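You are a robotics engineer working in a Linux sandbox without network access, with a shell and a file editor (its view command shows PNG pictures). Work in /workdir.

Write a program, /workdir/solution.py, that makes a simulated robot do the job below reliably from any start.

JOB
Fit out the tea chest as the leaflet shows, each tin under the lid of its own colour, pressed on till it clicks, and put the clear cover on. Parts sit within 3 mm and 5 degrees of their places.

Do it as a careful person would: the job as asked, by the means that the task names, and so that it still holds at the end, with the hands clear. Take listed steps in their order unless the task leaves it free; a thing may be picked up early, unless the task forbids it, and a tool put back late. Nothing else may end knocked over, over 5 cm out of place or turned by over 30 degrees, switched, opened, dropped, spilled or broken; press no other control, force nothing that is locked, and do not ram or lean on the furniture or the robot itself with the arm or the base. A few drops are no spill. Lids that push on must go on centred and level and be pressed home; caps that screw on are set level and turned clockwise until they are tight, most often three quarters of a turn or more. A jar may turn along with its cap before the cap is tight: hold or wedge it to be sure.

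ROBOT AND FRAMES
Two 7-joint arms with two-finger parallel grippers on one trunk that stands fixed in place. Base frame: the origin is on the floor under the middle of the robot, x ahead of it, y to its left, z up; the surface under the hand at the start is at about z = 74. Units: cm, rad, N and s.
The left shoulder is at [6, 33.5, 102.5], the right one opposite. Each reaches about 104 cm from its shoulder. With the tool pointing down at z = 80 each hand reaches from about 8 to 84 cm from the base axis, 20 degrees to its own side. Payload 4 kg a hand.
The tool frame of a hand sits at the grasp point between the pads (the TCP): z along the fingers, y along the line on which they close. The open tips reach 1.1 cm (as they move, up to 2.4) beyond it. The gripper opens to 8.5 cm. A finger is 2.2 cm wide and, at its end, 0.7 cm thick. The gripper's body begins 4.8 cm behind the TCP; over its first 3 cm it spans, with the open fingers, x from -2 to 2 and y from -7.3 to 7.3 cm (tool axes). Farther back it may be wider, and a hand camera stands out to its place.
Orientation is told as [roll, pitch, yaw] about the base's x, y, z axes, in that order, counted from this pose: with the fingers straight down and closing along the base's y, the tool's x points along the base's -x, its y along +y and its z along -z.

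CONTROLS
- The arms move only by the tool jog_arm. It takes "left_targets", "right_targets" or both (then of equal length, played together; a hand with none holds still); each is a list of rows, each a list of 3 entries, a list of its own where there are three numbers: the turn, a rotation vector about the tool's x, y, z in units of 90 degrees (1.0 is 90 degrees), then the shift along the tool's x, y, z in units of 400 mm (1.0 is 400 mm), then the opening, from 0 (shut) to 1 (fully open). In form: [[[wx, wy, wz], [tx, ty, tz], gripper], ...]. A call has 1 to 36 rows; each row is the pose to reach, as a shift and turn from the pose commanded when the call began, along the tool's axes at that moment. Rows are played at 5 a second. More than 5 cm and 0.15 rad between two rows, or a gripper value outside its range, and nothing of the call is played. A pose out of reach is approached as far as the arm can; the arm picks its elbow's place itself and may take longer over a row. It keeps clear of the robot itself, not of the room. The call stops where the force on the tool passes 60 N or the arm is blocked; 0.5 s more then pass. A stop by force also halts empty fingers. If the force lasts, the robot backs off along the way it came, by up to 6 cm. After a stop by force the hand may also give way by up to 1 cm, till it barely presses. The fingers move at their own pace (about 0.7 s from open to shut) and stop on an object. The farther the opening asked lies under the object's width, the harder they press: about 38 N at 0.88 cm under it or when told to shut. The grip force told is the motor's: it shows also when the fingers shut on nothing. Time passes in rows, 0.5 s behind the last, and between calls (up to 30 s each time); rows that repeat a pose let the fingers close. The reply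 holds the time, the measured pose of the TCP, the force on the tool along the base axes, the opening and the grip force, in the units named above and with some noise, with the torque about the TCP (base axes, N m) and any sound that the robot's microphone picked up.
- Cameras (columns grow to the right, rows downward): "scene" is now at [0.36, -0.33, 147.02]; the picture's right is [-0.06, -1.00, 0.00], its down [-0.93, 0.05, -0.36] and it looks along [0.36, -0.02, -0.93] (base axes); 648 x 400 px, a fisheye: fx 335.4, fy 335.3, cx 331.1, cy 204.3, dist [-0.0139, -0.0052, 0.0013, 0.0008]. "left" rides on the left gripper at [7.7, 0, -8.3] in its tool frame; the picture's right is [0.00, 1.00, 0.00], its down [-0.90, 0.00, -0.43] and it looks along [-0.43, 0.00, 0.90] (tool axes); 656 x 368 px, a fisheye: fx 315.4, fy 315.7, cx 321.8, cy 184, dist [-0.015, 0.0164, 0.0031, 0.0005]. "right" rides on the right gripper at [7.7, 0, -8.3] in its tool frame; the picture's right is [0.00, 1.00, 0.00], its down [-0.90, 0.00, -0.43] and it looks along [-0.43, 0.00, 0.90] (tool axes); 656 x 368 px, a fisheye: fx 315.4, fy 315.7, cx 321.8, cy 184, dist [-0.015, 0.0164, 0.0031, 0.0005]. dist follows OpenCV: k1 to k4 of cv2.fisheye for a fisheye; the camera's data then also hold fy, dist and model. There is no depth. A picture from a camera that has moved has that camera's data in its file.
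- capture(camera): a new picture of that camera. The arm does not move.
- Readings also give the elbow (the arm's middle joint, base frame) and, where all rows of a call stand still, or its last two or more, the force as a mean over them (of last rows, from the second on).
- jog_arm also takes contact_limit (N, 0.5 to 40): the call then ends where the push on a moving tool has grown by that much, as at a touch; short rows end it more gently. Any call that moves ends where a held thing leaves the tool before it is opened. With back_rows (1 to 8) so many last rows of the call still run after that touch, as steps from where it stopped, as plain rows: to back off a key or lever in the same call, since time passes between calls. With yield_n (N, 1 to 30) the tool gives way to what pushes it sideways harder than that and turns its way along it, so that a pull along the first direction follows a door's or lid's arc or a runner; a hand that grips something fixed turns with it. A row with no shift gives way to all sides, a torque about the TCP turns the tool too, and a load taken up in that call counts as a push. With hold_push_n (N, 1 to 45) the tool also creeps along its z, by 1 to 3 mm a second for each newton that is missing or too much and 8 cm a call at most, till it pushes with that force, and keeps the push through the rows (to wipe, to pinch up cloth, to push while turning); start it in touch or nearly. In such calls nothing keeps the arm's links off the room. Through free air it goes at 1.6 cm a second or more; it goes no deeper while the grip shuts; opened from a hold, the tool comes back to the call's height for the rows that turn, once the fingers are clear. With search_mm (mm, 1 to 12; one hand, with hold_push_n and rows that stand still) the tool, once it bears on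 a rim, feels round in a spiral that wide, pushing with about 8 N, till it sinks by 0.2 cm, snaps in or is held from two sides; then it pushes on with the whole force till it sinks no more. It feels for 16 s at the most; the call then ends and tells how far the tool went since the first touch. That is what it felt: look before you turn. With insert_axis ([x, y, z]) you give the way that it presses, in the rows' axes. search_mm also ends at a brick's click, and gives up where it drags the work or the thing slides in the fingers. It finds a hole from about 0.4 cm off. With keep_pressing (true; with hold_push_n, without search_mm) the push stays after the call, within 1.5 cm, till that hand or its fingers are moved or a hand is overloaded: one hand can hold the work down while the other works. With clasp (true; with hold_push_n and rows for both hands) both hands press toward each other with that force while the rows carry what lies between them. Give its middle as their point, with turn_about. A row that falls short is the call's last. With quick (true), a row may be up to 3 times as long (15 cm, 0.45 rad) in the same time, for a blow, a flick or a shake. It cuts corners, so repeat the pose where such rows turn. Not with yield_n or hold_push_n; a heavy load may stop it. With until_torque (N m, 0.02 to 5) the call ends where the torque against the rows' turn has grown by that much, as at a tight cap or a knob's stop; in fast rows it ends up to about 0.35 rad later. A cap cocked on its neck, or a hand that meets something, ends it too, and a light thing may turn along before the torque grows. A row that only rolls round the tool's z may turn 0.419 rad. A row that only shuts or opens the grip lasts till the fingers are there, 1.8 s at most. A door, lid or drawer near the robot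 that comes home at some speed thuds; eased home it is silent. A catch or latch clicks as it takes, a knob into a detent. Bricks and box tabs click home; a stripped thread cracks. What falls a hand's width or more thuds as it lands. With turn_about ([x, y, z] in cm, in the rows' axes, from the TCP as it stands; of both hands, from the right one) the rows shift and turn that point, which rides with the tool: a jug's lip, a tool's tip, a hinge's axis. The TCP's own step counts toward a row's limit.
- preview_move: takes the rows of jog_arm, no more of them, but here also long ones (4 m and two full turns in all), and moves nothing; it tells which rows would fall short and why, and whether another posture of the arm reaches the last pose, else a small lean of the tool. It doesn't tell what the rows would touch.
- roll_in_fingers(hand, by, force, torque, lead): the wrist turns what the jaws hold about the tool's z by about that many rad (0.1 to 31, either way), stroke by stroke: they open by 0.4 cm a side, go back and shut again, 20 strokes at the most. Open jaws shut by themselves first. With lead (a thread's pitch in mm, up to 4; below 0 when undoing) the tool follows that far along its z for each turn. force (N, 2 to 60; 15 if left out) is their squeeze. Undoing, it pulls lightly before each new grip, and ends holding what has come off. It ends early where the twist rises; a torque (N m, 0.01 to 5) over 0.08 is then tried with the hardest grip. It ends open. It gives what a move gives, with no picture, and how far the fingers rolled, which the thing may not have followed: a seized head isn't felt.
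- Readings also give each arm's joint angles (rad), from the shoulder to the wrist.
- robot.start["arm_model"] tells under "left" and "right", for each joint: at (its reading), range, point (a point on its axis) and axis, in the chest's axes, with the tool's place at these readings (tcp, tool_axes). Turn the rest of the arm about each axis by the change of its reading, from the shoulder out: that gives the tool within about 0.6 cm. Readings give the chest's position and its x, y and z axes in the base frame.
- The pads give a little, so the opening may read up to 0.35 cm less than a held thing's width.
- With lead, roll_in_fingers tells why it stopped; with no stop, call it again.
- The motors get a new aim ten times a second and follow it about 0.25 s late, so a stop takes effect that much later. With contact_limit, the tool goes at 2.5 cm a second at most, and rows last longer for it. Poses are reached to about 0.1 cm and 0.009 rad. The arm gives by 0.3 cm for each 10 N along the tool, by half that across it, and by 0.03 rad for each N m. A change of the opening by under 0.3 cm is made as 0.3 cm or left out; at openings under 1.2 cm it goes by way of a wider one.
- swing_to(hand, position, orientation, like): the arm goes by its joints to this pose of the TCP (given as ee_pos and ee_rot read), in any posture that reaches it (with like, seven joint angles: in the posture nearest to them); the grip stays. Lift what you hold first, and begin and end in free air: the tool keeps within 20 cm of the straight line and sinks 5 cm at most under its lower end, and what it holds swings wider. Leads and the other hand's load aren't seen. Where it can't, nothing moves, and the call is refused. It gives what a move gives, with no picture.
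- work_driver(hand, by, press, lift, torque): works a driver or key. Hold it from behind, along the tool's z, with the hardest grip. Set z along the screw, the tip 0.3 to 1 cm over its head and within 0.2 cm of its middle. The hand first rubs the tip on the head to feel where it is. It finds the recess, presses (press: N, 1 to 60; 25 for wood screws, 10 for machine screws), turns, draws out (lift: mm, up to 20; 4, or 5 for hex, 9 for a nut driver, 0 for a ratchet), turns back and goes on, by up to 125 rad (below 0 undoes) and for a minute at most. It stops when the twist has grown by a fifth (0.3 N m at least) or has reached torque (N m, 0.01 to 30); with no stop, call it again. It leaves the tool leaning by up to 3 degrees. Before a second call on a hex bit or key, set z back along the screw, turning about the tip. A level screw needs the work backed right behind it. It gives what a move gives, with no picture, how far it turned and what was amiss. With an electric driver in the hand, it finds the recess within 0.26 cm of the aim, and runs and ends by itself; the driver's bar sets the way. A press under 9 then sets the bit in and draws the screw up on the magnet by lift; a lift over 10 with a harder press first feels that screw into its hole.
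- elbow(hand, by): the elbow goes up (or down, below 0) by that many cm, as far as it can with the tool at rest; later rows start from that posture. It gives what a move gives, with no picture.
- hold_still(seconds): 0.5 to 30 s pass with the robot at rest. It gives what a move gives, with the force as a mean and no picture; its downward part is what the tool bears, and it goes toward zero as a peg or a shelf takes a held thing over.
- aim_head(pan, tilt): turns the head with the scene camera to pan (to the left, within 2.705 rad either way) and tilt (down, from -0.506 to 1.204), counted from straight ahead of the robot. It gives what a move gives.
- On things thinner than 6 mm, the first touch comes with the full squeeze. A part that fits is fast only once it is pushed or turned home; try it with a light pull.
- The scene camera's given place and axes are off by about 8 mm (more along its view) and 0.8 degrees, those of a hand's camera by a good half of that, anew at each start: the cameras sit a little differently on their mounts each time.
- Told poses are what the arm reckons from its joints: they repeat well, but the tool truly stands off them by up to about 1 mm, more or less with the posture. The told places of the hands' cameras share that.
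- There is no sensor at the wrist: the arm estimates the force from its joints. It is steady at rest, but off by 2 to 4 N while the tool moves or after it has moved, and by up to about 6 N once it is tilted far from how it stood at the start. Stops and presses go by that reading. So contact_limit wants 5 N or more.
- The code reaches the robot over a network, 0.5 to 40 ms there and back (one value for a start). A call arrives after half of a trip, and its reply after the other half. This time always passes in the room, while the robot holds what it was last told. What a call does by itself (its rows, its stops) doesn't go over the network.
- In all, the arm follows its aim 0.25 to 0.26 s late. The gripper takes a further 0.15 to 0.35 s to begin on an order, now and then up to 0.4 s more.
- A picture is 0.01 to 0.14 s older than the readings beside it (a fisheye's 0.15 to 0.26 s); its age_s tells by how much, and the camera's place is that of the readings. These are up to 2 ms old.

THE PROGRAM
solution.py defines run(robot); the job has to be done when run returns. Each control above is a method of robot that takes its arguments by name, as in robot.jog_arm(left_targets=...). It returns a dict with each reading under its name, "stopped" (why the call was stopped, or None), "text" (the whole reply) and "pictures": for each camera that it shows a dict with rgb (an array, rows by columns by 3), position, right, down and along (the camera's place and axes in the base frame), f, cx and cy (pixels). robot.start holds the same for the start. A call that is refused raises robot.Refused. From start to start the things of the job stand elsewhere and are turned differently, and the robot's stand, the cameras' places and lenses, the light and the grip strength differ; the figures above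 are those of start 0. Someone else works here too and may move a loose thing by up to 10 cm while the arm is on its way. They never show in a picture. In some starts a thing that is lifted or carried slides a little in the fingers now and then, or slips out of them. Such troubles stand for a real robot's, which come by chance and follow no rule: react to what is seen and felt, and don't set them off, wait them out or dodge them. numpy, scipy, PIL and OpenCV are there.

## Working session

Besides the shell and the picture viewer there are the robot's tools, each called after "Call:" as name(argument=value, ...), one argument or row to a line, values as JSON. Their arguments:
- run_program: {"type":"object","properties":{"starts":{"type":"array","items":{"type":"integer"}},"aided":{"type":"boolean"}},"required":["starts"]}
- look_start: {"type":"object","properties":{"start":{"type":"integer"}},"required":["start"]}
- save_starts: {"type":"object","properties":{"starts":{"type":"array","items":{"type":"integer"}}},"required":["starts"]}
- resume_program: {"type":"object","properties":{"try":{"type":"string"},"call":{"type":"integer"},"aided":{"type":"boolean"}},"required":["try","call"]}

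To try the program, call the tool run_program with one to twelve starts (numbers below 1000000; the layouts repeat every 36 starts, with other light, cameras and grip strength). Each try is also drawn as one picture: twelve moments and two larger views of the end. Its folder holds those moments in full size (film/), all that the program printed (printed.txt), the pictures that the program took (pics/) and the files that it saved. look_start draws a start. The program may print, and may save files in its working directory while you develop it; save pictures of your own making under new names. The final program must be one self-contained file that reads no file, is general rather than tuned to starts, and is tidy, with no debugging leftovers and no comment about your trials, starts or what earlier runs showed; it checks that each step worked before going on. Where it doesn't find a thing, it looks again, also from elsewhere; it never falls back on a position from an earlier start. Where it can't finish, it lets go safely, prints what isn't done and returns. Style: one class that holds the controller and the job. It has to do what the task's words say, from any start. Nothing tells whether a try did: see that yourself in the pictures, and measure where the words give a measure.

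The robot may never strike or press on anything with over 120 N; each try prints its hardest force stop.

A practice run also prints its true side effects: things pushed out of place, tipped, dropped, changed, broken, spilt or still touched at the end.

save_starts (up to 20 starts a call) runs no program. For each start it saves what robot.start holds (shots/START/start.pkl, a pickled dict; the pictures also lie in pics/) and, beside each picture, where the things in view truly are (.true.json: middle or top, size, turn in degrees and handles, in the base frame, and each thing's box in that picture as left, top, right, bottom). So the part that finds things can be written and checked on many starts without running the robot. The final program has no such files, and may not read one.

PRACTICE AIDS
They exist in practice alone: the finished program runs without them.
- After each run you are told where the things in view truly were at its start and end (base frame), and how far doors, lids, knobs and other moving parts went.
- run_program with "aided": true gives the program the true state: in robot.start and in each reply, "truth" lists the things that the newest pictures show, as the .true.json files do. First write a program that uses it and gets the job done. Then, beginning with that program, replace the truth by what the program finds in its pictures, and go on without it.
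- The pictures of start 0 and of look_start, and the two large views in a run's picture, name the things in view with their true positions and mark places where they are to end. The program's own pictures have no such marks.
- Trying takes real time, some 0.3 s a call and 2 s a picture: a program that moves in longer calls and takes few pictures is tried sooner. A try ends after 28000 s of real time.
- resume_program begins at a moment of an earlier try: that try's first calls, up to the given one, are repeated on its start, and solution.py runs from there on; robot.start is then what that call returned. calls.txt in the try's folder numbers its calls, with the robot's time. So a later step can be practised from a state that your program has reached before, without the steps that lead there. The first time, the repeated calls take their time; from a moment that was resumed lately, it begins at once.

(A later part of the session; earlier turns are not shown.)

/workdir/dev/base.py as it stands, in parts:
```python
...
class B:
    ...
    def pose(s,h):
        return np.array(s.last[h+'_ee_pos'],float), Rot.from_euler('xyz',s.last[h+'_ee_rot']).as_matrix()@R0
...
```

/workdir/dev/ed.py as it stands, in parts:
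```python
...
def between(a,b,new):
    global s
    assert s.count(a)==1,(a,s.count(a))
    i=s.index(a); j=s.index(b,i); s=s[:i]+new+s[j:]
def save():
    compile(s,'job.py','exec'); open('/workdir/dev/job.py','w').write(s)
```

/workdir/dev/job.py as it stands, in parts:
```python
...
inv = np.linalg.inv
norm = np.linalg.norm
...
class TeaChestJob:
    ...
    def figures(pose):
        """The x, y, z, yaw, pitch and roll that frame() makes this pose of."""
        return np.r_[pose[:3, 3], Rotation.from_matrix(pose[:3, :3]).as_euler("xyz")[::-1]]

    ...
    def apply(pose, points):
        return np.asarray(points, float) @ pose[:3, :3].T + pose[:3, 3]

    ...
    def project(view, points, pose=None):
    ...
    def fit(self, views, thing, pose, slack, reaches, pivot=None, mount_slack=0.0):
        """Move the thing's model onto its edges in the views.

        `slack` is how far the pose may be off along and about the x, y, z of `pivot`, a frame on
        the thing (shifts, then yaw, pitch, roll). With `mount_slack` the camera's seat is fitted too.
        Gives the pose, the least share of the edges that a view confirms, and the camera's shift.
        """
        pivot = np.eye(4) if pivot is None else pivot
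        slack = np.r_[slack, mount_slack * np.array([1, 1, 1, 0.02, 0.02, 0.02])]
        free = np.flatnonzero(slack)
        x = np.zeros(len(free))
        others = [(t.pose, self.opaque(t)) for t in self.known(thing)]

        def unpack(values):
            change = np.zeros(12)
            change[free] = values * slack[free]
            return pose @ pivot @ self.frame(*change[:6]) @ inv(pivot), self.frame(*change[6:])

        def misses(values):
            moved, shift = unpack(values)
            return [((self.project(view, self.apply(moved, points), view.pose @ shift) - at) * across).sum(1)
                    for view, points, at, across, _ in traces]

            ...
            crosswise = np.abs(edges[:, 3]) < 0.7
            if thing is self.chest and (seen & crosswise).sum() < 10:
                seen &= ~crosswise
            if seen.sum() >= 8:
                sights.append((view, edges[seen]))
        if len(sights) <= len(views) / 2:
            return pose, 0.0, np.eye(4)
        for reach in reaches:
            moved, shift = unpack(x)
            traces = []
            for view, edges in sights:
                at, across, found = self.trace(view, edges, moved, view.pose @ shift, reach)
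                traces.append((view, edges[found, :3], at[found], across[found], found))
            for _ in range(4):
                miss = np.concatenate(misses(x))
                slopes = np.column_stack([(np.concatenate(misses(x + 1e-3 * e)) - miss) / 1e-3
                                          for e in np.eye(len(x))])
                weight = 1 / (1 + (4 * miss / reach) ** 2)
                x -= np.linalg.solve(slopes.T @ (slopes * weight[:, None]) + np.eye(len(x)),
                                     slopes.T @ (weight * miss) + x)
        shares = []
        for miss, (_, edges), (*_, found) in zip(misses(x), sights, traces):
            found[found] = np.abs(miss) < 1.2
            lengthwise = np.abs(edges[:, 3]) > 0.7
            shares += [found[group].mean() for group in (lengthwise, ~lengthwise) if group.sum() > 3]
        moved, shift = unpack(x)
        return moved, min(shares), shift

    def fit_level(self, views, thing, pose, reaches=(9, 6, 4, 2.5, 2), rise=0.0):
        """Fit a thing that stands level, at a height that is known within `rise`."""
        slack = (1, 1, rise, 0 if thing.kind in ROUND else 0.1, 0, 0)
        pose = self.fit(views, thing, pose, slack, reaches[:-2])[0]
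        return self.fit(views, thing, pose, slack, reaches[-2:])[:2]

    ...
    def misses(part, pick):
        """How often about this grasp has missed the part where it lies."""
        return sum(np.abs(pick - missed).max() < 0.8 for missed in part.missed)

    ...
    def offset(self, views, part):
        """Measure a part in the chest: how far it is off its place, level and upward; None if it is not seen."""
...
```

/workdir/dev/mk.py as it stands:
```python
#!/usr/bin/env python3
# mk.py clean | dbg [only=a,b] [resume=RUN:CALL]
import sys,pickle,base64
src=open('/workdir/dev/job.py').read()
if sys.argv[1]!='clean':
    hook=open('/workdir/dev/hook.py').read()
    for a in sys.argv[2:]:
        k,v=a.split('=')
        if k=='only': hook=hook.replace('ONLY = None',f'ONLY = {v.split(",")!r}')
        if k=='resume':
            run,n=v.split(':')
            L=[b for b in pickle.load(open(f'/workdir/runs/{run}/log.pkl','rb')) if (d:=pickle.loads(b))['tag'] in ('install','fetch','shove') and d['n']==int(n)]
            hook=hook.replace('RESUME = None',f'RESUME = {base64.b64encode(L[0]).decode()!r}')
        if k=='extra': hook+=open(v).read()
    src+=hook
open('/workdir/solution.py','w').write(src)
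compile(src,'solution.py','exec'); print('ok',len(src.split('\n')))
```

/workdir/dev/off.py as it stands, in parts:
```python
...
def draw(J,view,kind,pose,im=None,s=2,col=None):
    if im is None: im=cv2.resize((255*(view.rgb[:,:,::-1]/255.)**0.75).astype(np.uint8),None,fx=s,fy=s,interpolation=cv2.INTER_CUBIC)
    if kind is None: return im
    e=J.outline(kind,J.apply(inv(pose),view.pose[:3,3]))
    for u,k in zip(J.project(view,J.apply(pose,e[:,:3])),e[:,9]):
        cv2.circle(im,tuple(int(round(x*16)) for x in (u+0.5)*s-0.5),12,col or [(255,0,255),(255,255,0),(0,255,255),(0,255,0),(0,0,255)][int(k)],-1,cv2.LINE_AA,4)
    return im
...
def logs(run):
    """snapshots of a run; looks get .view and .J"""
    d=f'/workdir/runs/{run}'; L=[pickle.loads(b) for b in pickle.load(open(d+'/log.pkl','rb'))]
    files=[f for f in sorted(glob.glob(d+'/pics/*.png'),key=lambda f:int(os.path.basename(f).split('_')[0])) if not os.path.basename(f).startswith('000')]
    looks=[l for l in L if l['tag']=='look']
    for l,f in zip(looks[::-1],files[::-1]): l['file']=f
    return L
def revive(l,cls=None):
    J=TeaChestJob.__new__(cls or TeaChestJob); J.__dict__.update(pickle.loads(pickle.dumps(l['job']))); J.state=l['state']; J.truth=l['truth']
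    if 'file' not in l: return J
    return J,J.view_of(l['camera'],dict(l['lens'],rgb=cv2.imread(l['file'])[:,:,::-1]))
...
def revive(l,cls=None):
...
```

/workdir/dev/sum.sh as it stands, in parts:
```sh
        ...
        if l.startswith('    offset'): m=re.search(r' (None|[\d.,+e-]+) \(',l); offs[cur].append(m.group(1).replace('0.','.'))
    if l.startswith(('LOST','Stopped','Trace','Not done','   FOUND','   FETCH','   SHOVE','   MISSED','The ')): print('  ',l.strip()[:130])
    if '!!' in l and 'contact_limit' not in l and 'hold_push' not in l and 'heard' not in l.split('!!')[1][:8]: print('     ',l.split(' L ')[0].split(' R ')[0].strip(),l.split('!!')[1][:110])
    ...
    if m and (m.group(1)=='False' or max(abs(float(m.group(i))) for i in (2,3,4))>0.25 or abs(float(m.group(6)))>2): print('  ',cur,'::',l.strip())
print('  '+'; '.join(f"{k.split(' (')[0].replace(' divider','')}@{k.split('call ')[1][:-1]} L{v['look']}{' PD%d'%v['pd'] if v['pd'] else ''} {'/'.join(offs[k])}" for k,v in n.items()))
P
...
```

```bash
cd /workdir; dev/sum.sh 021_start4; grep -E "shove" runs/021_start4/log.txt | cut -c1-230
```

```text
#### 021_start4
   FOUND long divider call 99 tilt 146 (85.99 22.32 76.92 | -96.4 -0.0 146.4) err[-0.14  0.03 -0.1 ] -0.4deg truetilt 149
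   SHOVE left cost 2.2 from [87.68 35.98 78.02] z[ 0.34 -0.05 -0.94] by [ -2.98 -11.11]
   FOUND long divider call 111 tilt 143 (82.46 13.54 76.82 | -106.9 0.1 143.3) err[-0.11 -0.06 -0.14] 0.1deg truetilt 146
   FETCH right cost 10.0 w0.5 o2.9 g0.9 z[ 0.19  0.59 -0.78] pass 0.8
   FOUND long divider call 136 tilt 0 (36.53 -19.06 74.00 | 119.9 -0.0 0.0) err[-0.07  0.04  0.  ] -0.1deg
   Not done: red tin, green tin, yellow tin, blue tin, white tin, purple tin, red lid, green lid, yellow lid, blue lid, white lid, pu
  long@91 L16 PD1 .12,-.03; red tin@152 L0 ; green tin@152 L0 ; yellow tin@152 L0 ; blue tin@152 L0 ; white tin@152 L0 ; purple tin@152 L0 ; red lid@152 L0 ; green lid@152 L0 ; yellow lid@152 L0 ; blue lid@152 L0 ; white lid@152 L0 ; purple lid@152 L0 ; scoop@152 L0 ; inspect@152 L0 ; cover@152 L0 
  [100] t220 shove>travel 13  L [87.65 35.97 82.01] [-0.349, 0.002, 1.435] F[-2.0, 1.0, -0.1] w0.0 g25.7
  [101] t222 shove>move 8 {'contact_limit': 10} L [87.72 35.99 77.94] [-0.349, 0.002, 1.435] F[-1.1, 1.0, 0.5] w0.0 g25.9
  [102] t229 shove>move 29 {'contact_limit': 10} L [84.69 25.02 78.13] [-0.349, 0.002, 1.435] F[-3.3, 1.4, 0.0] w0.0 g25.7
  [103] t230 shove>move 3  L [85.28 27.14 82.07] [-0.349, 0.002, 1.435] F[-1.2, 1.3, -0.8] w0.0 g25.7
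```

View /workdir/runs/021_start4/film.png

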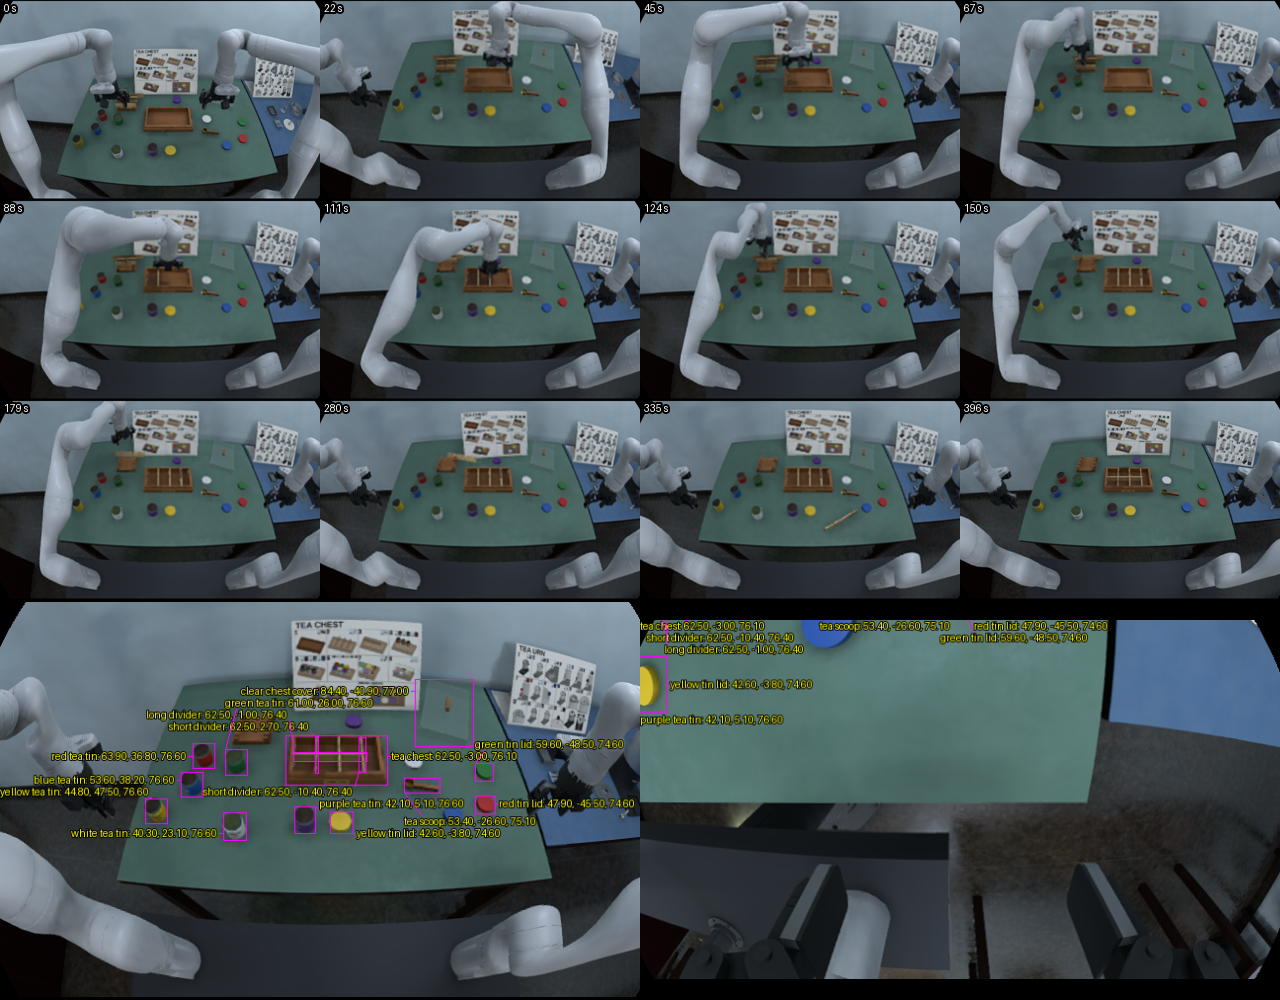

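```bash
cd /workdir; sed -i "s/\['tag'\] in ('install','fetch','shove') and/['tag'] and/" dev/mk.py; sed -i 's/; print(.*+/&/' dev/sum.sh; sed -i "s/for k,v in n.items()))/for k,v in n.items() if v['look']))/; s/'Not done',//" dev/sum.sh; python3 dev/mk.py dbg resume=019_start5:477
```

```text
ok 1843
```

Call:
resume_program(
  try="019_start5",
  call=477,
  aided=true,
)

```text
start 5: the program ran to its end; ended at 969 s after 67 calls; force stops 0; side effects: none; picture: runs/022_start5/film.png
truly, at the start (base frame, cm): tea chest middle [57.5, 2.0, 76.1], turned -90.0 degrees; short divider middle [66.0, 32.0, 77.5], turned -90.0 degrees; short divider middle [69.0, 32.0, 77.5], turned -90.0 degrees; short divider middle [72.0, 32.0, 77.5], turned -90.0 degrees; long divider middle [75.0, 32.0, 77.5], turned -90.0 degrees; red tea tin middle [62.7, 51.5, 76.6], turned 27.0 degrees; green tea tin middle [42.2, 14.6, 76.6], turned -139.0 degrees; yellow tea tin middle [40.7, 42.4, 76.6], turned -76.0 degrees; blue tea tin middle [84.8, 38.9, 76.6], turned 132.0 degrees; white tea tin middle [53.2, 31.9, 76.6], turned 19.0 degrees; purple tea tin middle [61.1, 20.3, 76.6], turned -81.0 degrees; tea scoop middle [70.8, 2.3, 75.1], turned -26.0 degrees; clear chest cover middle [80.1, -40.3, 77.0], turned -2.0 degrees; red tin lid middle [45.0, -46.5, 74.6], turned -10.0 degrees; green tin lid middle [58.0, -29.5, 74.6], turned 41.0 degrees; yellow tin lid middle [44.1, 1.9, 74.6], turned -87.0 degrees
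truly, at the end (base frame, cm): tea chest middle [57.5, 2.0, 76.1], turned -90.0 degrees; short divider middle [57.4, 7.6, 76.4], turned -180.0 degrees; short divider middle [57.4, 1.1, 76.4], turned 180.0 degrees; short divider middle [57.4, -5.4, 76.4], turned 0.0 degrees; long divider middle [57.4, 3.9, 76.4], turned -90.0 degrees; red tea tin middle [60.6, 10.9, 77.3], turned 159.0 degrees; green tea tin middle [60.6, 4.4, 77.3], turned -136.0 degrees; yellow tea tin middle [60.7, -2.1, 77.3], turned -130.0 degrees; blue tea tin middle [54.3, 10.9, 77.3], turned 112.0 degrees; white tea tin middle [54.2, 4.5, 77.3], turned -9.0 degrees; purple tea tin middle [54.2, -2.0, 77.3], turned -97.0 degrees; tea scoop middle [57.5, -8.0, 75.8], turned -89.0 degrees; clear chest cover middle [57.5, 2.0, 79.8], turned 90.0 degrees; red tin lid middle [60.6, 10.9, 79.6], turned 40.0 degrees; green tin lid middle [60.6, 4.4, 79.6], turned 77.0 degrees; yellow tin lid middle [60.7, -2.1, 79.6], turned -114.0 degrees
The tea chest is fitted out.
calls 544 cpu 6 robot time 968.5
```

```bash
cd /workdir; dev/sum.sh 022_start5; grep -E "nudge|offset scoop|offset cover" runs/022_start5/log.txt | cut -c1-200
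```

```text
#### 022_start5
   The tea chest is fitted out.
  scoop@477 L10 .52,+.04/.16,+.05; inspect@501 L4 .11,+.05/.12,+.05/.60,+.04/.06,+.03/.14,+.04/.12,+.04/.13,-.02; yellow lid@509 L4 .57,+.07/.06,+.03; cover@526 L4 .03,-.03
    offset scoop 0.52,+0.04 (10.08 0.52 0.75 | 90.1 0.0 0.0)
  [494] t880 nudge>travel 20  R [61.55 -7.79 82.24] [-0.004, -0.351, -1.566] F[-0.2, -1.0, -0.6] w0.0 g22.4
  [495] t882 nudge>move 8 {'contact_limit': 8} R [61.66 -7.78 79.21] [-0.004, -0.351, -1.566] F[-0.6, -0.7, 0.9] w0.0 g23.0
  [496] t884 nudge>move 7 {'contact_limit': 8} R [60.63 -7.94 79.29] [0.007, -0.349, -1.576] F[0.1, 0.6, 1.4] w0.0 g22.4
  [497] t885 nudge>move 5  R [61.62 -7.75 83.32] [-0.002, -0.349, -1.567] F[-0.6, 0.9, -0.5] w0.0 g22.3
    offset scoop 0.16,+0.05 (10.01 0.07 0.75 | 91.3 0.0 0.0)
    offset scoop 0.13,-0.02 (10.05 0.09 0.75 | 91.6 0.0 0.0)
    offset cover 0.03,-0.03 (-0.00 0.03 2.72 | -0.2 0.0 0.0)
```

```bash
cd /workdir/dev; grep -E "offset yellow" ../runs/022_start5/log.txt ../runs/019_start5/log.txt; cat > t28.py <<'P'
from off import *
C=[l for l in logs('022_start5') if l['tag']=='look' and l['who']=='look_at'][:10]
for a,b in zip(C[::2],C[1::2]):
    J,v=revive(a); J,w=revive(b); p=J.lids['yellow']; print(a['n'],J.offset([v,w],p),J.figures(inv(J.chest.pose)@p.pose))
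P
python3 t28.py; sed -n 1,30p ../runs/022_start5/log.txt | cut -c1-170
```

```text
../runs/022_start5/log.txt:    offset yellow lid 0.60,+0.04 (4.38 2.69 4.85 | -135.0 0.0 0.0)
../runs/022_start5/log.txt:    offset yellow lid 0.57,+0.07 (4.38 2.73 4.85 | -135.0 0.0 0.0)
../runs/022_start5/log.txt:    offset yellow lid 0.06,+0.03 (4.11 3.21 4.85 | -135.0 0.0 0.0)
../runs/019_start5/log.txt:    offset yellow tin 0.12,+0.09 (4.23 3.34 0.75 | -135.0 0.0 0.0)
../runs/019_start5/log.txt:    offset yellow lid 0.26,+0.05 (3.99 3.05 4.85 | -135.0 0.0 0.0)
../runs/019_start5/log.txt:    offset yellow lid 0.08,+0.06 (4.23 3.28 4.85 | -135.0 0.0 0.0)
479 (np.float64(0.5875439977531982), np.float64(0.05367190422371948)) [ 4.37  2.71  4.85 -2.36  0.    0.  ]
483 (np.float64(0.6196633110474398), np.float64(0.06814189037137908)) [ 4.39  2.68  4.85 -2.36  0.    0.  ]
487 (np.float64(0.6405079707063307), np.float64(0.03558706816085078)) [ 4.4   2.66  4.85 -2.36  0.    0.  ]
491 (np.float64(0.5919382619739751), np.float64(0.024411796762819904)) [ 4.36  2.7   4.85 -2.36  0.    0.  ]
499 (np.float64(0.5796379811660107), np.float64(0.06429376183251634)) [ 4.38  2.72  4.85 -2.36  0.    0.  ]
=== scoop (call 477)
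  [478] t858 look_at>travel 4  R [55.38 -3.53 85.55] [0.005, 0.302, -3.138] F[0.3, -0.6, -0.8] w8.51 g0.1
  [479] look right (look_at)
  [480] t860 look_at>travel 6  R [ 55.4  -13.42  85.56] [-0.002, 0.302, -3.141] F[0.3, 0.3, -0.6] w8.51 g0.1
  [481] look right (look_at)
    fit chest 0.49 (57.53 2.09 74.00 | -89.9 0.0 0.0) err[0.03 0.09 0.  ] 0.1deg shift (0.00 0.00 0.00 | 0.0 0.0 0.0)
    fit chest 0.36 (57.53 2.08 74.00 | -89.9 0.0 0.0) err[0.03 0.08 0.  ] 0.1deg shift (0.00 0.00 0.00 | 0.0 0.0 0.0)
  [482] t863 look_at>travel 9  R [56.69  1.75 95.76] [-0.002, 0.302, -3.141] F[0.3, 0.1, -1.9] w8.51 g0.1
  [483] look right (look_at)
    search chest 0.80 (57.23 2.27 74.00 | -91.3 0.0 0.0) err[-0.27  0.27  0.  ] -1.3deg
    fit chest 0.95 (57.57 2.09 74.00 | -90.0 0.0 0.0) err[0.07 0.09 0.  ] 0.0deg
    fit chest 0.98 (57.57 2.09 74.00 | -90.0 0.0 0.0) err[0.07 0.09 0.  ] 0.0deg
    fit chest 0.95 (57.57 2.09 74.00 | -90.0 0.0 0.0) err[0.07 0.09 0.  ] 0.0deg
    fit chest 0.98 (57.57 2.09 74.00 | -90.0 0.0 0.0) err[0.07 0.09 0.  ] 0.0deg
  [484] t866 look_at>travel 7  R [55.55 -3.49 86.63] [0.002, 0.3, 3.142] F[1.4, 0.2, -0.1] w8.51 g0.2
  [485] look right (look_at)
  [486] t868 look_at>travel 6  R [ 55.56 -13.42  86.55] [0.002, 0.3, 3.142] F[0.9, 1.2, -0.6] w8.51 g0.0
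  [487] look right (look_at)
    fit chest 0.48 (57.54 2.07 74.00 | -89.9 0.0 0.0) err[0.04 0.07 0.  ] 0.1deg shift (0.00 0.00 0.00 | 0.0 0.0 0.0)
    fit chest 0.48 (57.54 2.06 74.00 | -89.9 0.0 0.0) err[0.04 0.06 0.  ] 0.1deg shift (0.00 0.00 0.00 | 0.0 0.0 0.0)
  [488] t870 look_at>travel 9  R [56.71  1.78 95.78] [0.002, 0.3, 3.142] F[-0.4, -0.3, -1.2] w8.51 g0.0
  [489] look right (look_at)
    search chest 0.80 (57.00 2.50 74.00 | -90.0 0.0 0.0) err[-0.5  0.5  0. ] 0.0deg
    fit chest 0.96 (57.53 2.06 74.00 | -89.9 0.0 0.0) err[0.03 0.06 0.  ] 0.1deg
    fit chest 0.98 (57.53 2.06 74.00 | -89.9 0.0 0.0) err[0.03 0.06 0.  ] 0.1deg
    fit chest 0.92 (57.53 2.06 74.00 | -89.9 0.0 0.0) err[0.03 0.06 0.  ] 0.1deg
    fit chest 0.98 (57.53 2.06 74.00 | -89.9 0.0 0.0) err[0.03 0.06 0.  ] 0.1deg
  [490] t873 look_at>travel 6  R [55.66 -3.44 87.59] [-0.005, 0.298, 3.138] F[1.1, 0.3, -1.6] w8.51 g0.1
  [491] look right (look_at)
  [492] t875 look_at>travel 6  R [ 55.78 -13.45  87.55] [0.0, 0.3, 3.14] F[0.5, 0.5, -1.1] w8.51 g0.0
```

```bash
cd /workdir/dev; cat > t29.py <<'P'
from off import *
run=sys.argv[1]; kind=sys.argv[2]; ims=[]
class T(TeaChestJob):
    def trace(self,view,edges,pose,camera,reach):
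        r=super().trace(view,edges,pose,camera,reach); self.last[id(view)]=(edges,self.project(view,self.apply(pose,edges[:,:3]),camera),*r); return r
vs=[]
for n in sys.argv[3:]:
    J,v=revive([l for l in logs(run) if l['tag']=='look' and l['n']==int(n)][0],T); vs.append(v)
J.last={}; th=[t for t in [J.chest]+J.parts if t.name==kind][0]
print(J.fit_level(vs,th,th.pose,(4,3,2.5,2))[1])
for v in vs:
    im=draw(J,v,None,None); e,m,at,ac,f=J.last[id(v)]; ok=f&(norm(at-m,axis=1)<1.2)
    for u,o in zip(m,ok): cv2.circle(im,tuple(int(x) for x in (u+.5)*2),2,(0,255,0) if o else (0,0,255),-1)
    L=np.abs(e[:,3])>0.7; print(ok[L].mean(),L.sum(),ok[~L].mean(),(~L).sum()); ims.append(im)
cv2.imwrite('/tmp/a.png',cv2.resize(np.vstack(ims),None,fx=.75,fy=.75,interpolation=cv2.INTER_AREA))
P
python3 t29.py 022_start5 chest 479 481
```

```text
0.35526315789473684
0.9615384615384616 130 0.9322033898305084 59
0.972972972972973 111 0.35526315789473684 76
```

View /tmp/a.png

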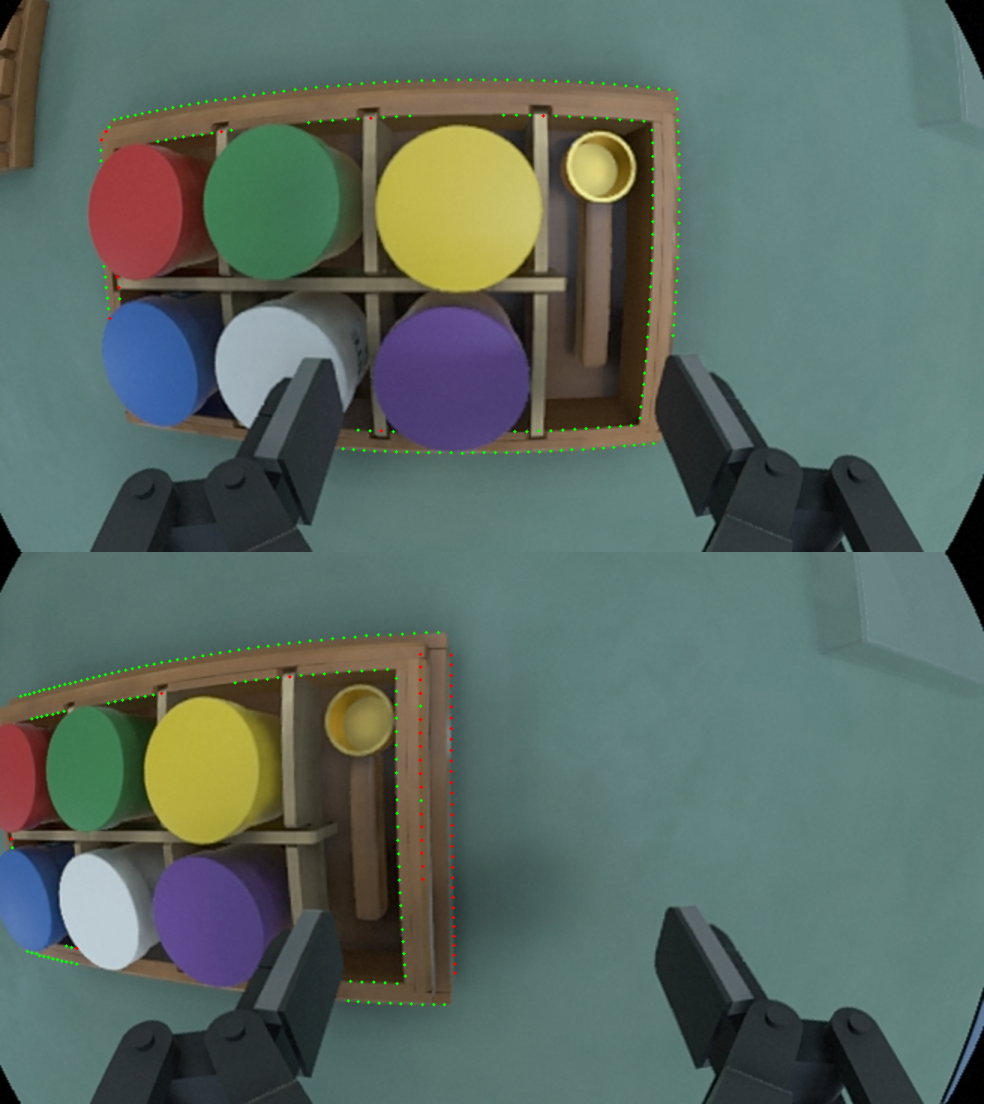

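```bash
cd /workdir; cat > /tmp/e4.py <<'P'
import sys; sys.path.insert(0,'/workdir/dev'); import ed; from ed import *
between("        shares = []\n        for miss,","        moved, shift = unpack(x)\n        return moved, min",'''        for miss, (*_, found) in zip(misses(x), traces):
            found[found] = np.abs(miss) < 1.2
        confirmed = np.concatenate([found for *_, found in traces])
        lengthwise = np.abs(np.concatenate([edges[:, 3] for _, edges in sights])) > 0.7
        shares = [found.mean() for *_, found in traces]
        shares += [confirmed[group].mean() for group in (lengthwise, ~lengthwise) if group.sum() > 3]
''')
rep("Gives the pose, the least share of the edges that a view confirms, and the camera's shift.","Gives the pose, the least share of confirmed edges in any view or direction, and the camera's shift.")
rep('''        return np.r_[pose[:3, 3], Rotation.from_matrix(pose[:3, :3]).as_euler("xyz")[::-1]]''',
'''        return np.r_[pose[:3, 3], np.arctan2(pose[1, 0], pose[0, 0]), -np.arcsin(np.clip(pose[2, 0], -1, 1)),
                     np.arctan2(pose[2, 1], pose[2, 2])]''')
save()
P
python3 /tmp/e4.py; python3 dev/mk.py dbg
```

```text
ok 1845
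```

Call:
run_program(
  starts=[36,39,42,43,44,45,46,47],
  aided=true,
)

```text
start 36: the program ran to its end; ended at 713 s after 427 calls; force stops 0; side effects: none; picture: runs/023_start36/film.png
truly, at the start (base frame, cm): tea chest middle [50.7, 1.6, 76.1], turned -79.0 degrees; short divider middle [61.6, 26.9, 77.5], turned -91.0 degrees; short divider middle [64.6, 26.9, 77.5], turned -91.0 degrees; short divider middle [67.6, 26.8, 77.5], turned -91.0 degrees; long divider middle [70.6, 26.7, 77.5], turned -91.0 degrees; red tea tin middle [56.3, 53.4, 76.6], turned -92.0 degrees; green tea tin middle [30.5, 16.1, 76.6], turned 10.0 degrees; yellow tea tin middle [28.3, 41.0, 76.6], turned 19.0 degrees; blue tea tin middle [50.2, 34.6, 76.6], turned -108.0 degrees; white tea tin middle [54.9, 22.3, 76.6], turned 67.0 degrees; purple tea tin middle [56.4, 44.7, 76.6], turned 112.0 degrees; tea scoop middle [69.8, 6.8, 75.1], turned -161.0 degrees; clear chest cover middle [79.7, -35.7, 77.0], turned 78.0 degrees; red tin lid middle [45.9, -39.9, 74.6], turned -133.0 degrees; green tin lid middle [62.5, -49.6, 74.6], turned 58.0 degrees; yellow tin lid middle [41.2, -23.0, 74.6], turned 61.0 degrees
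truly, at the end (base frame, cm): tea chest middle [50.7, 1.6, 76.1], turned -79.0 degrees; short divider middle [49.6, 7.0, 76.4], turned -169.0 degrees; short divider middle [50.9, 0.7, 76.4], turned -169.0 degrees; short divider middle [52.2, -5.7, 76.4], turned -169.0 degrees; long divider middle [50.4, 3.5, 76.4], turned -79.0 degrees; red tea tin middle [52.2, 10.9, 77.3], turned -133.0 degrees; green tea tin middle [53.6, 4.6, 77.3], turned 15.0 degrees; yellow tea tin middle [54.7, -1.9, 77.3], turned -40.0 degrees; blue tea tin middle [45.8, 9.7, 77.3], turned -140.0 degrees; white tea tin middle [47.1, 3.2, 77.3], turned 35.0 degrees; purple tea tin middle [48.5, -3.1, 77.3], turned 51.0 degrees; tea scoop middle [52.6, -8.4, 75.8], turned -78.0 degrees; clear chest cover middle [50.8, 1.6, 79.8], turned 101.0 degrees; red tin lid middle [52.2, 10.9, 79.6], turned -77.0 degrees; green tin lid middle [53.6, 4.6, 79.6], turned 109.0 degrees; yellow tin lid middle [54.7, -1.9, 79.6], turned 78.0 degrees
The tea chest is fitted out.
calls 427 cpu 53 robot time 712.9

start 39: the program ran to its end; ended at 710 s after 417 calls; force stops 0; side effects: none; picture: runs/023_start39/film.png
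truly, at the start (base frame, cm): tea chest middle [58.0, 3.4, 76.1], turned -95.0 degrees; short divider middle [64.0, 31.8, 77.5], turned -90.0 degrees; short divider middle [67.0, 31.8, 77.5], turned -90.0 degrees; short divider middle [70.0, 31.8, 77.5], turned -90.0 degrees; long divider middle [73.0, 31.8, 77.5], turned -90.0 degrees; red tea tin middle [38.0, 7.6, 76.6], turned 20.0 degrees; green tea tin middle [57.3, 25.6, 76.6], turned -174.0 degrees; yellow tea tin middle [28.4, 24.9, 76.6], turned -15.0 degrees; blue tea tin middle [47.0, 52.6, 76.6], turned 179.0 degrees; white tea tin middle [54.1, 38.7, 76.6], turned 176.0 degrees; purple tea tin middle [40.8, 22.4, 76.6], turned -12.0 degrees; tea scoop middle [72.3, -3.2, 75.1], turned -4.0 degrees; clear chest cover middle [74.4, -35.7, 77.0], turned 93.0 degrees; red tin lid middle [58.8, -28.3, 74.6], turned 83.0 degrees; green tin lid middle [49.1, -33.8, 74.6], turned -132.0 degrees; yellow tin lid middle [36.6, -3.6, 74.6], turned -103.0 degrees
truly, at the end (base frame, cm): tea chest middle [58.0, 3.4, 76.1], turned -95.0 degrees; short divider middle [58.5, 9.0, 76.4], turned 175.0 degrees; short divider middle [57.9, 2.5, 76.4], turned 175.0 degrees; short divider middle [57.3, -4.0, 76.4], turned 175.0 degrees; long divider middle [58.2, 5.3, 76.4], turned -95.0 degrees; red tea tin middle [62.1, 12.0, 77.3], turned 29.0 degrees; green tea tin middle [61.4, 5.5, 77.3], turned 165.0 degrees; yellow tea tin middle [60.9, -1.1, 77.3], turned -32.0 degrees; blue tea tin middle [55.5, 12.5, 77.3], turned 130.0 degrees; white tea tin middle [54.9, 6.0, 77.3], turned 140.0 degrees; purple tea tin middle [54.5, -0.3, 77.3], turned -41.0 degrees; tea scoop middle [57.1, -6.8, 75.8], turned -95.0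 degrees; clear chest cover middle [58.0, 3.4, 79.8], turned 85.0 degrees; red tin lid middle [62.1, 12.0, 79.6], turned 76.0 degrees; green tin lid middle [61.4, 5.5, 79.6], turned -107.0 degrees; yellow tin lid middle [60.9, -1.1, 79.6], turned -115.0 degrees
The tea chest is fitted out.
calls 417 cpu 59 robot time 710.1

start 42: the program ran to its end; ended at 840 s after 444 calls; force stops 0; side effects: none; picture: runs/023_start42/film.png
truly, at the start (base frame, cm): tea chest middle [57.4, 2.1, 76.1], turned -86.0 degrees; short divider middle [66.2, 25.3, 77.5], turned -87.0 degrees; short divider middle [69.2, 25.5, 77.5], turned -87.0 degrees; short divider middle [72.2, 25.7, 77.5], turned -87.0 degrees; long divider middle [75.2, 25.8, 77.5], turned -87.0 degrees; red tea tin middle [72.4, -0.9, 76.6], turned 39.0 degrees; green tea tin middle [44.4, 44.4, 76.6], turned -113.0 degrees; yellow tea tin middle [66.7, 43.0, 76.6], turned -179.0 degrees; blue tea tin middle [38.2, 24.7, 76.6], turned 83.0 degrees; white tea tin middle [40.5, 15.5, 76.6], turned -103.0 degrees; purple tea tin middle [57.2, 27.9, 76.6], turned -75.0 degrees; tea scoop middle [83.3, 38.6, 75.1], turned 88.0 degrees; clear chest cover middle [78.9, -35.1, 77.0], turned -40.0 degrees; red tin lid middle [51.5, -46.4, 74.6], turned 28.0 degrees; green tin lid middle [29.8, -26.3, 74.6], turned -57.0 degrees; yellow tin lid middle [46.2, -22.3, 74.6], turned 178.0 degrees
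truly, at the end (base frame, cm): tea chest middle [57.4, 2.1, 76.1], turned -86.0 degrees; short divider middle [57.0, 7.8, 76.4], turned -176.0 degrees; short divider middle [57.4, 1.3, 76.4], turned -176.0 degrees; short divider middle [57.9, -5.2, 76.4], turned -176.0 degrees; long divider middle [57.3, 4.1, 76.4], turned -86.0 degrees; red tea tin middle [60.1, 11.2, 77.3], turned 40.0 degrees; green tea tin middle [60.5, 4.6, 77.3], turned -155.0 degrees; yellow tea tin middle [61.0, -1.7, 77.3], turned 136.0 degrees; blue tea tin middle [53.6, 10.8, 77.3], turned 65.0 degrees; white tea tin middle [54.0, 4.3, 77.3], turned -105.0 degrees; purple tea tin middle [54.4, -2.2, 77.3], turned -109.0 degrees; tea scoop middle [57.9, -7.9, 75.8], turned -86.0 degrees; clear chest cover middle [57.4, 2.1, 79.8], turned 94.0 degrees; red tin lid middle [60.1, 11.2, 79.6], turned 84.0 degrees; green tin lid middle [60.5, 4.6, 79.6], turned -8.0 degrees; yellow tin lid middle [61.0, -1.7, 79.6], turned 174.0 degrees
The tea chest is fitted out.
calls 444 cpu 85 robot time 839.9

start 43: the program ran to its end; ended at 667 s after 381 calls; force stops 0; side effects: none; picture: runs/023_start43/film.png
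truly, at the start (base frame, cm): tea chest middle [48.6, 3.4, 76.1], turned 174.0 degrees; short divider middle [63.2, 34.4, 77.5], turned -95.0 degrees; short divider middle [66.2, 34.1, 77.5], turned -95.0 degrees; short divider middle [69.2, 33.9, 77.5], turned -95.0 degrees; long divider middle [72.2, 33.6, 77.5], turned -95.0 degrees; red tea tin middle [47.4, 36.1, 76.6], turned -40.0 degrees; green tea tin middle [39.0, 19.9, 76.6], turned 119.0 degrees; yellow tea tin middle [88.5, 38.3, 76.6], turned 72.0 degrees; blue tea tin middle [38.1, 47.2, 76.6], turned -76.0 degrees; white tea tin middle [55.1, 26.8, 76.6], turned 96.0 degrees; purple tea tin middle [62.2, 51.2, 76.6], turned -115.0 degrees; tea scoop middle [70.1, 11.3, 75.1], turned -22.0 degrees; clear chest cover middle [81.0, -25.0, 77.0], turned 12.0 degrees; red tin lid middle [52.2, -30.2, 74.6], turned -84.0 degrees; green tin lid middle [61.3, -22.7, 74.6], turned 103.0 degrees; yellow tin lid middle [54.6, -40.9, 74.6], turned -173.0 degrees
truly, at the end (base frame, cm): tea chest middle [48.6, 3.4, 76.1], turned 174.0 degrees; short divider middle [54.2, 2.8, 76.4], turned -96.0 degrees; short divider middle [47.7, 3.5, 76.4], turned -96.0 degrees; short divider middle [41.3, 4.1, 76.4], turned -96.0 degrees; long divider middle [50.5, 3.2, 76.4], turned 174.0 degrees; red tea tin middle [57.1, -0.8, 77.3], turned -78.0 degrees; green tea tin middle [50.5, 0.0, 77.3], turned 102.0 degrees; yellow tea tin middle [44.2, 0.7, 77.3], turned -36.0 degrees; blue tea tin middle [57.8, 5.6, 77.3], turned -134.0 degrees; white tea tin middle [51.3, 6.3, 77.3], turned 69.0 degrees; purple tea tin middle [44.9, 7.1, 77.3], turned -172.0 degrees; tea scoop middle [38.5, 4.6, 75.8], turned 174.0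 degrees; clear chest cover middle [48.7, 3.5, 79.8], turned -6.0 degrees; red tin lid middle [57.1, -0.8, 79.6], turned -50.0 degrees; green tin lid middle [50.5, 0.0, 79.6], turned 126.0 degrees; yellow tin lid middle [44.2, 0.7, 79.6], turned -124.0 degrees
The tea chest is fitted out.
calls 381 cpu 49 robot time 666.6

start 44: the program ran to its end; ended at 113 s after 58 calls; force stops 0; side effects: none; picture: runs/023_start44/film.png
truly, at the start (base frame, cm): tea chest middle [57.5, 2.0, 76.1], turned -90.0 degrees; short divider middle [62.3, 34.7, 77.5], turned -117.0 degrees; short divider middle [64.9, 33.4, 77.5], turned -117.0 degrees; short divider middle [67.6, 32.0, 77.5], turned -117.0 degrees; long divider middle [70.3, 30.7, 77.5], turned -117.0 degrees; red tea tin middle [43.8, 12.7, 76.6], turned 34.0 degrees; green tea tin middle [33.5, 13.5, 76.6], turned 46.0 degrees; yellow tea tin middle [81.7, 33.3, 76.6], turned 31.0 degrees; blue tea tin middle [46.1, 35.2, 76.6], turned 127.0 degrees; white tea tin middle [34.9, -1.4, 76.6], turned -129.0 degrees; purple tea tin middle [49.6, 49.0, 76.6], turned 8.0 degrees; tea scoop middle [72.4, 10.5, 75.1], turned -40.0 degrees; clear chest cover middle [76.5, -34.6, 77.0], turned -122.0 degrees; red tin lid middle [38.7, -42.3, 74.6], turned 94.0 degrees; green tin lid middle [47.9, -41.2, 74.6], turned 2.0 degrees; yellow tin lid middle [41.4, -24.0, 74.6], turned 14.0 degrees
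truly, at the end (base frame, cm): tea chest middle [57.5, 2.0, 76.1], turned -90.0 degrees; short divider middle [57.6, 7.6, 76.4], turned -180.0 degrees; short divider middle [36.0, 45.1, 75.7], turned -150.0 degrees; short divider middle [67.6, 32.0, 77.5], turned -116.0 degrees; long divider middle [70.3, 30.7, 77.5], turned -116.0 degrees; red tea tin middle [43.8, 12.7, 76.6], turned 34.0 degrees; green tea tin middle [33.5, 13.5, 76.6], turned 46.0 degrees; yellow tea tin middle [81.7, 33.3, 76.6], turned 31.0 degrees; blue tea tin middle [46.1, 35.2, 76.6], turned 127.0 degrees; white tea tin middle [34.9, -1.4, 76.6], turned -129.0 degrees; purple tea tin middle [49.6, 49.0, 76.6], turned 8.0 degrees; tea scoop middle [72.4, 10.5, 75.1], turned -40.0 degrees; clear chest cover middle [76.5, -34.6, 77.0], turned -122.0 degrees; red tin lid middle [38.7, -42.3, 74.6], turned 94.0 degrees; green tin lid middle [47.9, -41.2, 74.6], turned 2.0 degrees; yellow tin lid middle [41.4, -24.0, 74.6], turned 14.0 degrees
Stopped: row 1 steps farther than a row can; nothing moved
Not done: short divider, short divider, long divider, red tin, green tin, yellow tin, blue tin, white tin, purple tin, red lid, green lid, yellow lid, blue lid, white lid, purple lid, scoop, cover
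calls 58 cpu 11 robot time 113.0

start 45: the program ran to its end; ended at 667 s after 371 calls; force stops 0; side effects: none; picture: runs/023_start45/film.png
truly, at the start (base frame, cm): tea chest middle [61.9, 0.3, 76.1], turned -92.0 degrees; short divider middle [71.0, 32.0, 77.5], turned -90.0 degrees; short divider middle [74.0, 32.0, 77.5], turned -90.0 degrees; short divider middle [77.0, 32.0, 77.5], turned -90.0 degrees; long divider middle [80.0, 32.0, 77.5], turned -90.0 degrees; red tea tin middle [57.0, 23.0, 76.6], turned -93.0 degrees; green tea tin middle [47.5, -2.5, 76.6], turned 180.0 degrees; yellow tea tin middle [71.7, 50.8, 76.6], turned -171.0 degrees; blue tea tin middle [59.5, 46.1, 76.6], turned -66.0 degrees; white tea tin middle [47.1, 12.0, 76.6], turned -57.0 degrees; purple tea tin middle [41.7, 29.3, 76.6], turned 16.0 degrees; tea scoop middle [77.0, 8.9, 75.1], turned 74.0 degrees; clear chest cover middle [86.3, -36.3, 77.0], turned -137.0 degrees; red tin lid middle [53.1, -42.1, 74.6], turned -136.0 degrees; green tin lid middle [75.8, -13.3, 74.6], turned 40.0 degrees; yellow tin lid middle [65.5, -41.2, 74.6], turned -163.0 degrees
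truly, at the end (base frame, cm): tea chest middle [61.9, 0.3, 76.1], turned -92.0 degrees; short divider middle [62.1, 5.9, 76.4], turned 178.0 degrees; short divider middle [61.9, -0.6, 76.4], turned 178.0 degrees; short divider middle [61.6, -7.1, 76.4], turned 178.0 degrees; long divider middle [62.0, 2.2, 76.4], turned -92.0 degrees; red tea tin middle [65.5, 9.1, 77.3], turned -112.0 degrees; green tea tin middle [65.3, 2.6, 77.3], turned 166.0 degrees; yellow tea tin middle [65.1, -4.0, 77.3], turned 145.0 degrees; blue tea tin middle [59.1, 9.3, 77.3], turned -106.0 degrees; white tea tin middle [58.8, 2.7, 77.3], turned -61.0 degrees; purple tea tin middle [58.5, -3.6, 77.3], turned -7.0 degrees; tea scoop middle [61.3, -9.8, 75.8], turned -92.0 degrees; clear chest cover middle [61.9, 0.3, 79.8], turned -93.0 degrees; red tin lid middle [65.5, 9.1, 79.6], turned -98.0 degrees; green tin lid middle [65.3, 2.6, 79.6], turned 58.0 degrees; yellow tin lid middle [65.1, -4.0, 79.6], turned -123.0 degrees
The tea chest is fitted out.
calls 371 cpu 50 robot time 666.6

start 46: the program ran to its end; ended at 621 s after 356 calls; force stops 0; side effects: none; picture: runs/023_start46/film.png
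truly, at the start (base frame, cm): tea chest middle [40.8, -3.4, 76.1], turned 178.0 degrees; short divider middle [70.8, 26.5, 77.5], turned -96.0 degrees; short divider middle [73.8, 26.2, 77.5], turned -96.0 degrees; short divider middle [76.7, 25.9, 77.5], turned -96.0 degrees; long divider middle [79.7, 25.5, 77.5], turned -96.0 degrees; red tea tin middle [51.7, 27.9, 76.6], turned 19.0 degrees; green tea tin middle [59.9, 18.8, 76.6], turned 70.0 degrees; yellow tea tin middle [50.9, 12.0, 76.6], turned 147.0 degrees; blue tea tin middle [41.9, 34.9, 76.6], turned -80.0 degrees; white tea tin middle [63.3, 36.5, 76.6], turned 145.0 degrees; purple tea tin middle [72.3, 11.4, 76.6], turned 97.0 degrees; tea scoop middle [67.0, 0.0, 75.1], turned 117.0 degrees; clear chest cover middle [83.3, -32.7, 77.0], turned 7.0 degrees; red tin lid middle [56.1, -33.8, 74.6], turned -60.0 degrees; green tin lid middle [62.2, -20.4, 74.6], turned 84.0 degrees; yellow tin lid middle [38.5, -22.2, 74.6], turned 106.0 degrees
truly, at the end (base frame, cm): tea chest middle [40.8, -3.4, 76.1], turned 178.0 degrees; short divider middle [46.4, -3.6, 76.4], turned -92.0 degrees; short divider middle [39.9, -3.3, 76.4], turned 88.0 degrees; short divider middle [33.4, -3.1, 76.4], turned -92.0 degrees; long divider middle [42.6, -3.5, 76.4], turned 178.0 degrees; red tea tin middle [49.5, -7.1, 77.3], turned -21.0 degrees; green tea tin middle [43.1, -6.8, 77.3], turned 31.0 degrees; yellow tea tin middle [36.6, -6.5, 77.3], turned 111.0 degrees; blue tea tin middle [49.8, -0.5, 77.3], turned -117.0 degrees; white tea tin middle [43.4, -0.3, 77.3], turned 99.0 degrees; purple tea tin middle [36.9, 0.1, 77.3], turned 67.0 degrees; tea scoop middle [30.6, -2.9, 75.8], turned 178.0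 degrees; clear chest cover middle [40.7, -3.4, 79.8], turned -2.0 degrees; red tin lid middle [49.5, -7.1, 79.6], turned -36.0 degrees; green tin lid middle [43.1, -6.8, 79.6], turned 101.0 degrees; yellow tin lid middle [36.6, -6.5, 79.6], turned 124.0 degrees
The tea chest is fitted out.
calls 356 cpu 48 robot time 620.9

start 47: the program ran to its end; ended at 657 s after 378 calls; force stops 0; side effects: none; picture: runs/023_start47/film.png
truly, at the start (base frame, cm): tea chest middle [44.1, -11.7, 76.1], turned -179.0 degrees; short divider middle [56.2, 20.9, 77.5], turned -112.0 degrees; short divider middle [59.0, 19.7, 77.5], turned -112.0 degrees; short divider middle [61.7, 18.6, 77.5], turned -112.0 degrees; long divider middle [64.5, 17.5, 77.5], turned -112.0 degrees; red tea tin middle [67.0, 40.7, 76.6], turned 94.0 degrees; green tea tin middle [73.9, 10.1, 76.6], turned -96.0 degrees; yellow tea tin middle [40.9, 13.8, 76.6], turned 79.0 degrees; blue tea tin middle [42.4, 38.7, 76.6], turned 100.0 degrees; white tea tin middle [51.7, 3.8, 76.6], turned -58.0 degrees; purple tea tin middle [37.3, 26.5, 76.6], turned 91.0 degrees; tea scoop middle [68.7, -1.1, 75.1], turned 12.0 degrees; clear chest cover middle [79.6, -47.1, 77.0], turned -106.0 degrees; red tin lid middle [55.0, -26.1, 74.6], turned -147.0 degrees; green tin lid middle [35.1, -43.1, 74.6], turned -112.0 degrees; yellow tin lid middle [71.0, -16.4, 74.6], turned 158.0 degrees
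truly, at the end (base frame, cm): tea chest middle [44.1, -11.7, 76.1], turned -179.0 degrees; short divider middle [49.7, -11.7, 76.4], turned 91.0 degrees; short divider middle [43.2, -11.8, 76.4], turned -89.0 degrees; short divider middle [36.7, -11.9, 76.4], turned -89.0 degrees; long divider middle [46.0, -11.8, 76.4], turned -179.0 degrees; red tea tin middle [53.1, -14.9, 77.3], turned 31.0 degrees; green tea tin middle [46.6, -14.9, 77.3], turned -131.0 degrees; yellow tea tin middle [40.1, -15.1, 77.3], turned 57.0 degrees; blue tea tin middle [53.0, -8.4, 77.3], turned 44.0 degrees; white tea tin middle [46.5, -8.4, 77.3], turned -74.0 degrees; purple tea tin middle [40.0, -8.6, 77.3], turned 56.0 degrees; tea scoop middle [33.9, -11.8, 75.8], turned -179.0 degrees; clear chest cover middle [44.1, -11.8, 79.8], turned 0.0 degrees; red tin lid middle [53.1, -14.9, 79.6], turned -150.0 degrees; green tin lid middle [46.6, -14.9, 79.6], turned -77.0 degrees; yellow tin lid middle [40.1, -15.1, 79.6], turned 169.0 degrees
The tea chest is fitted out.
calls 378 cpu 58 robot time 656.8
```

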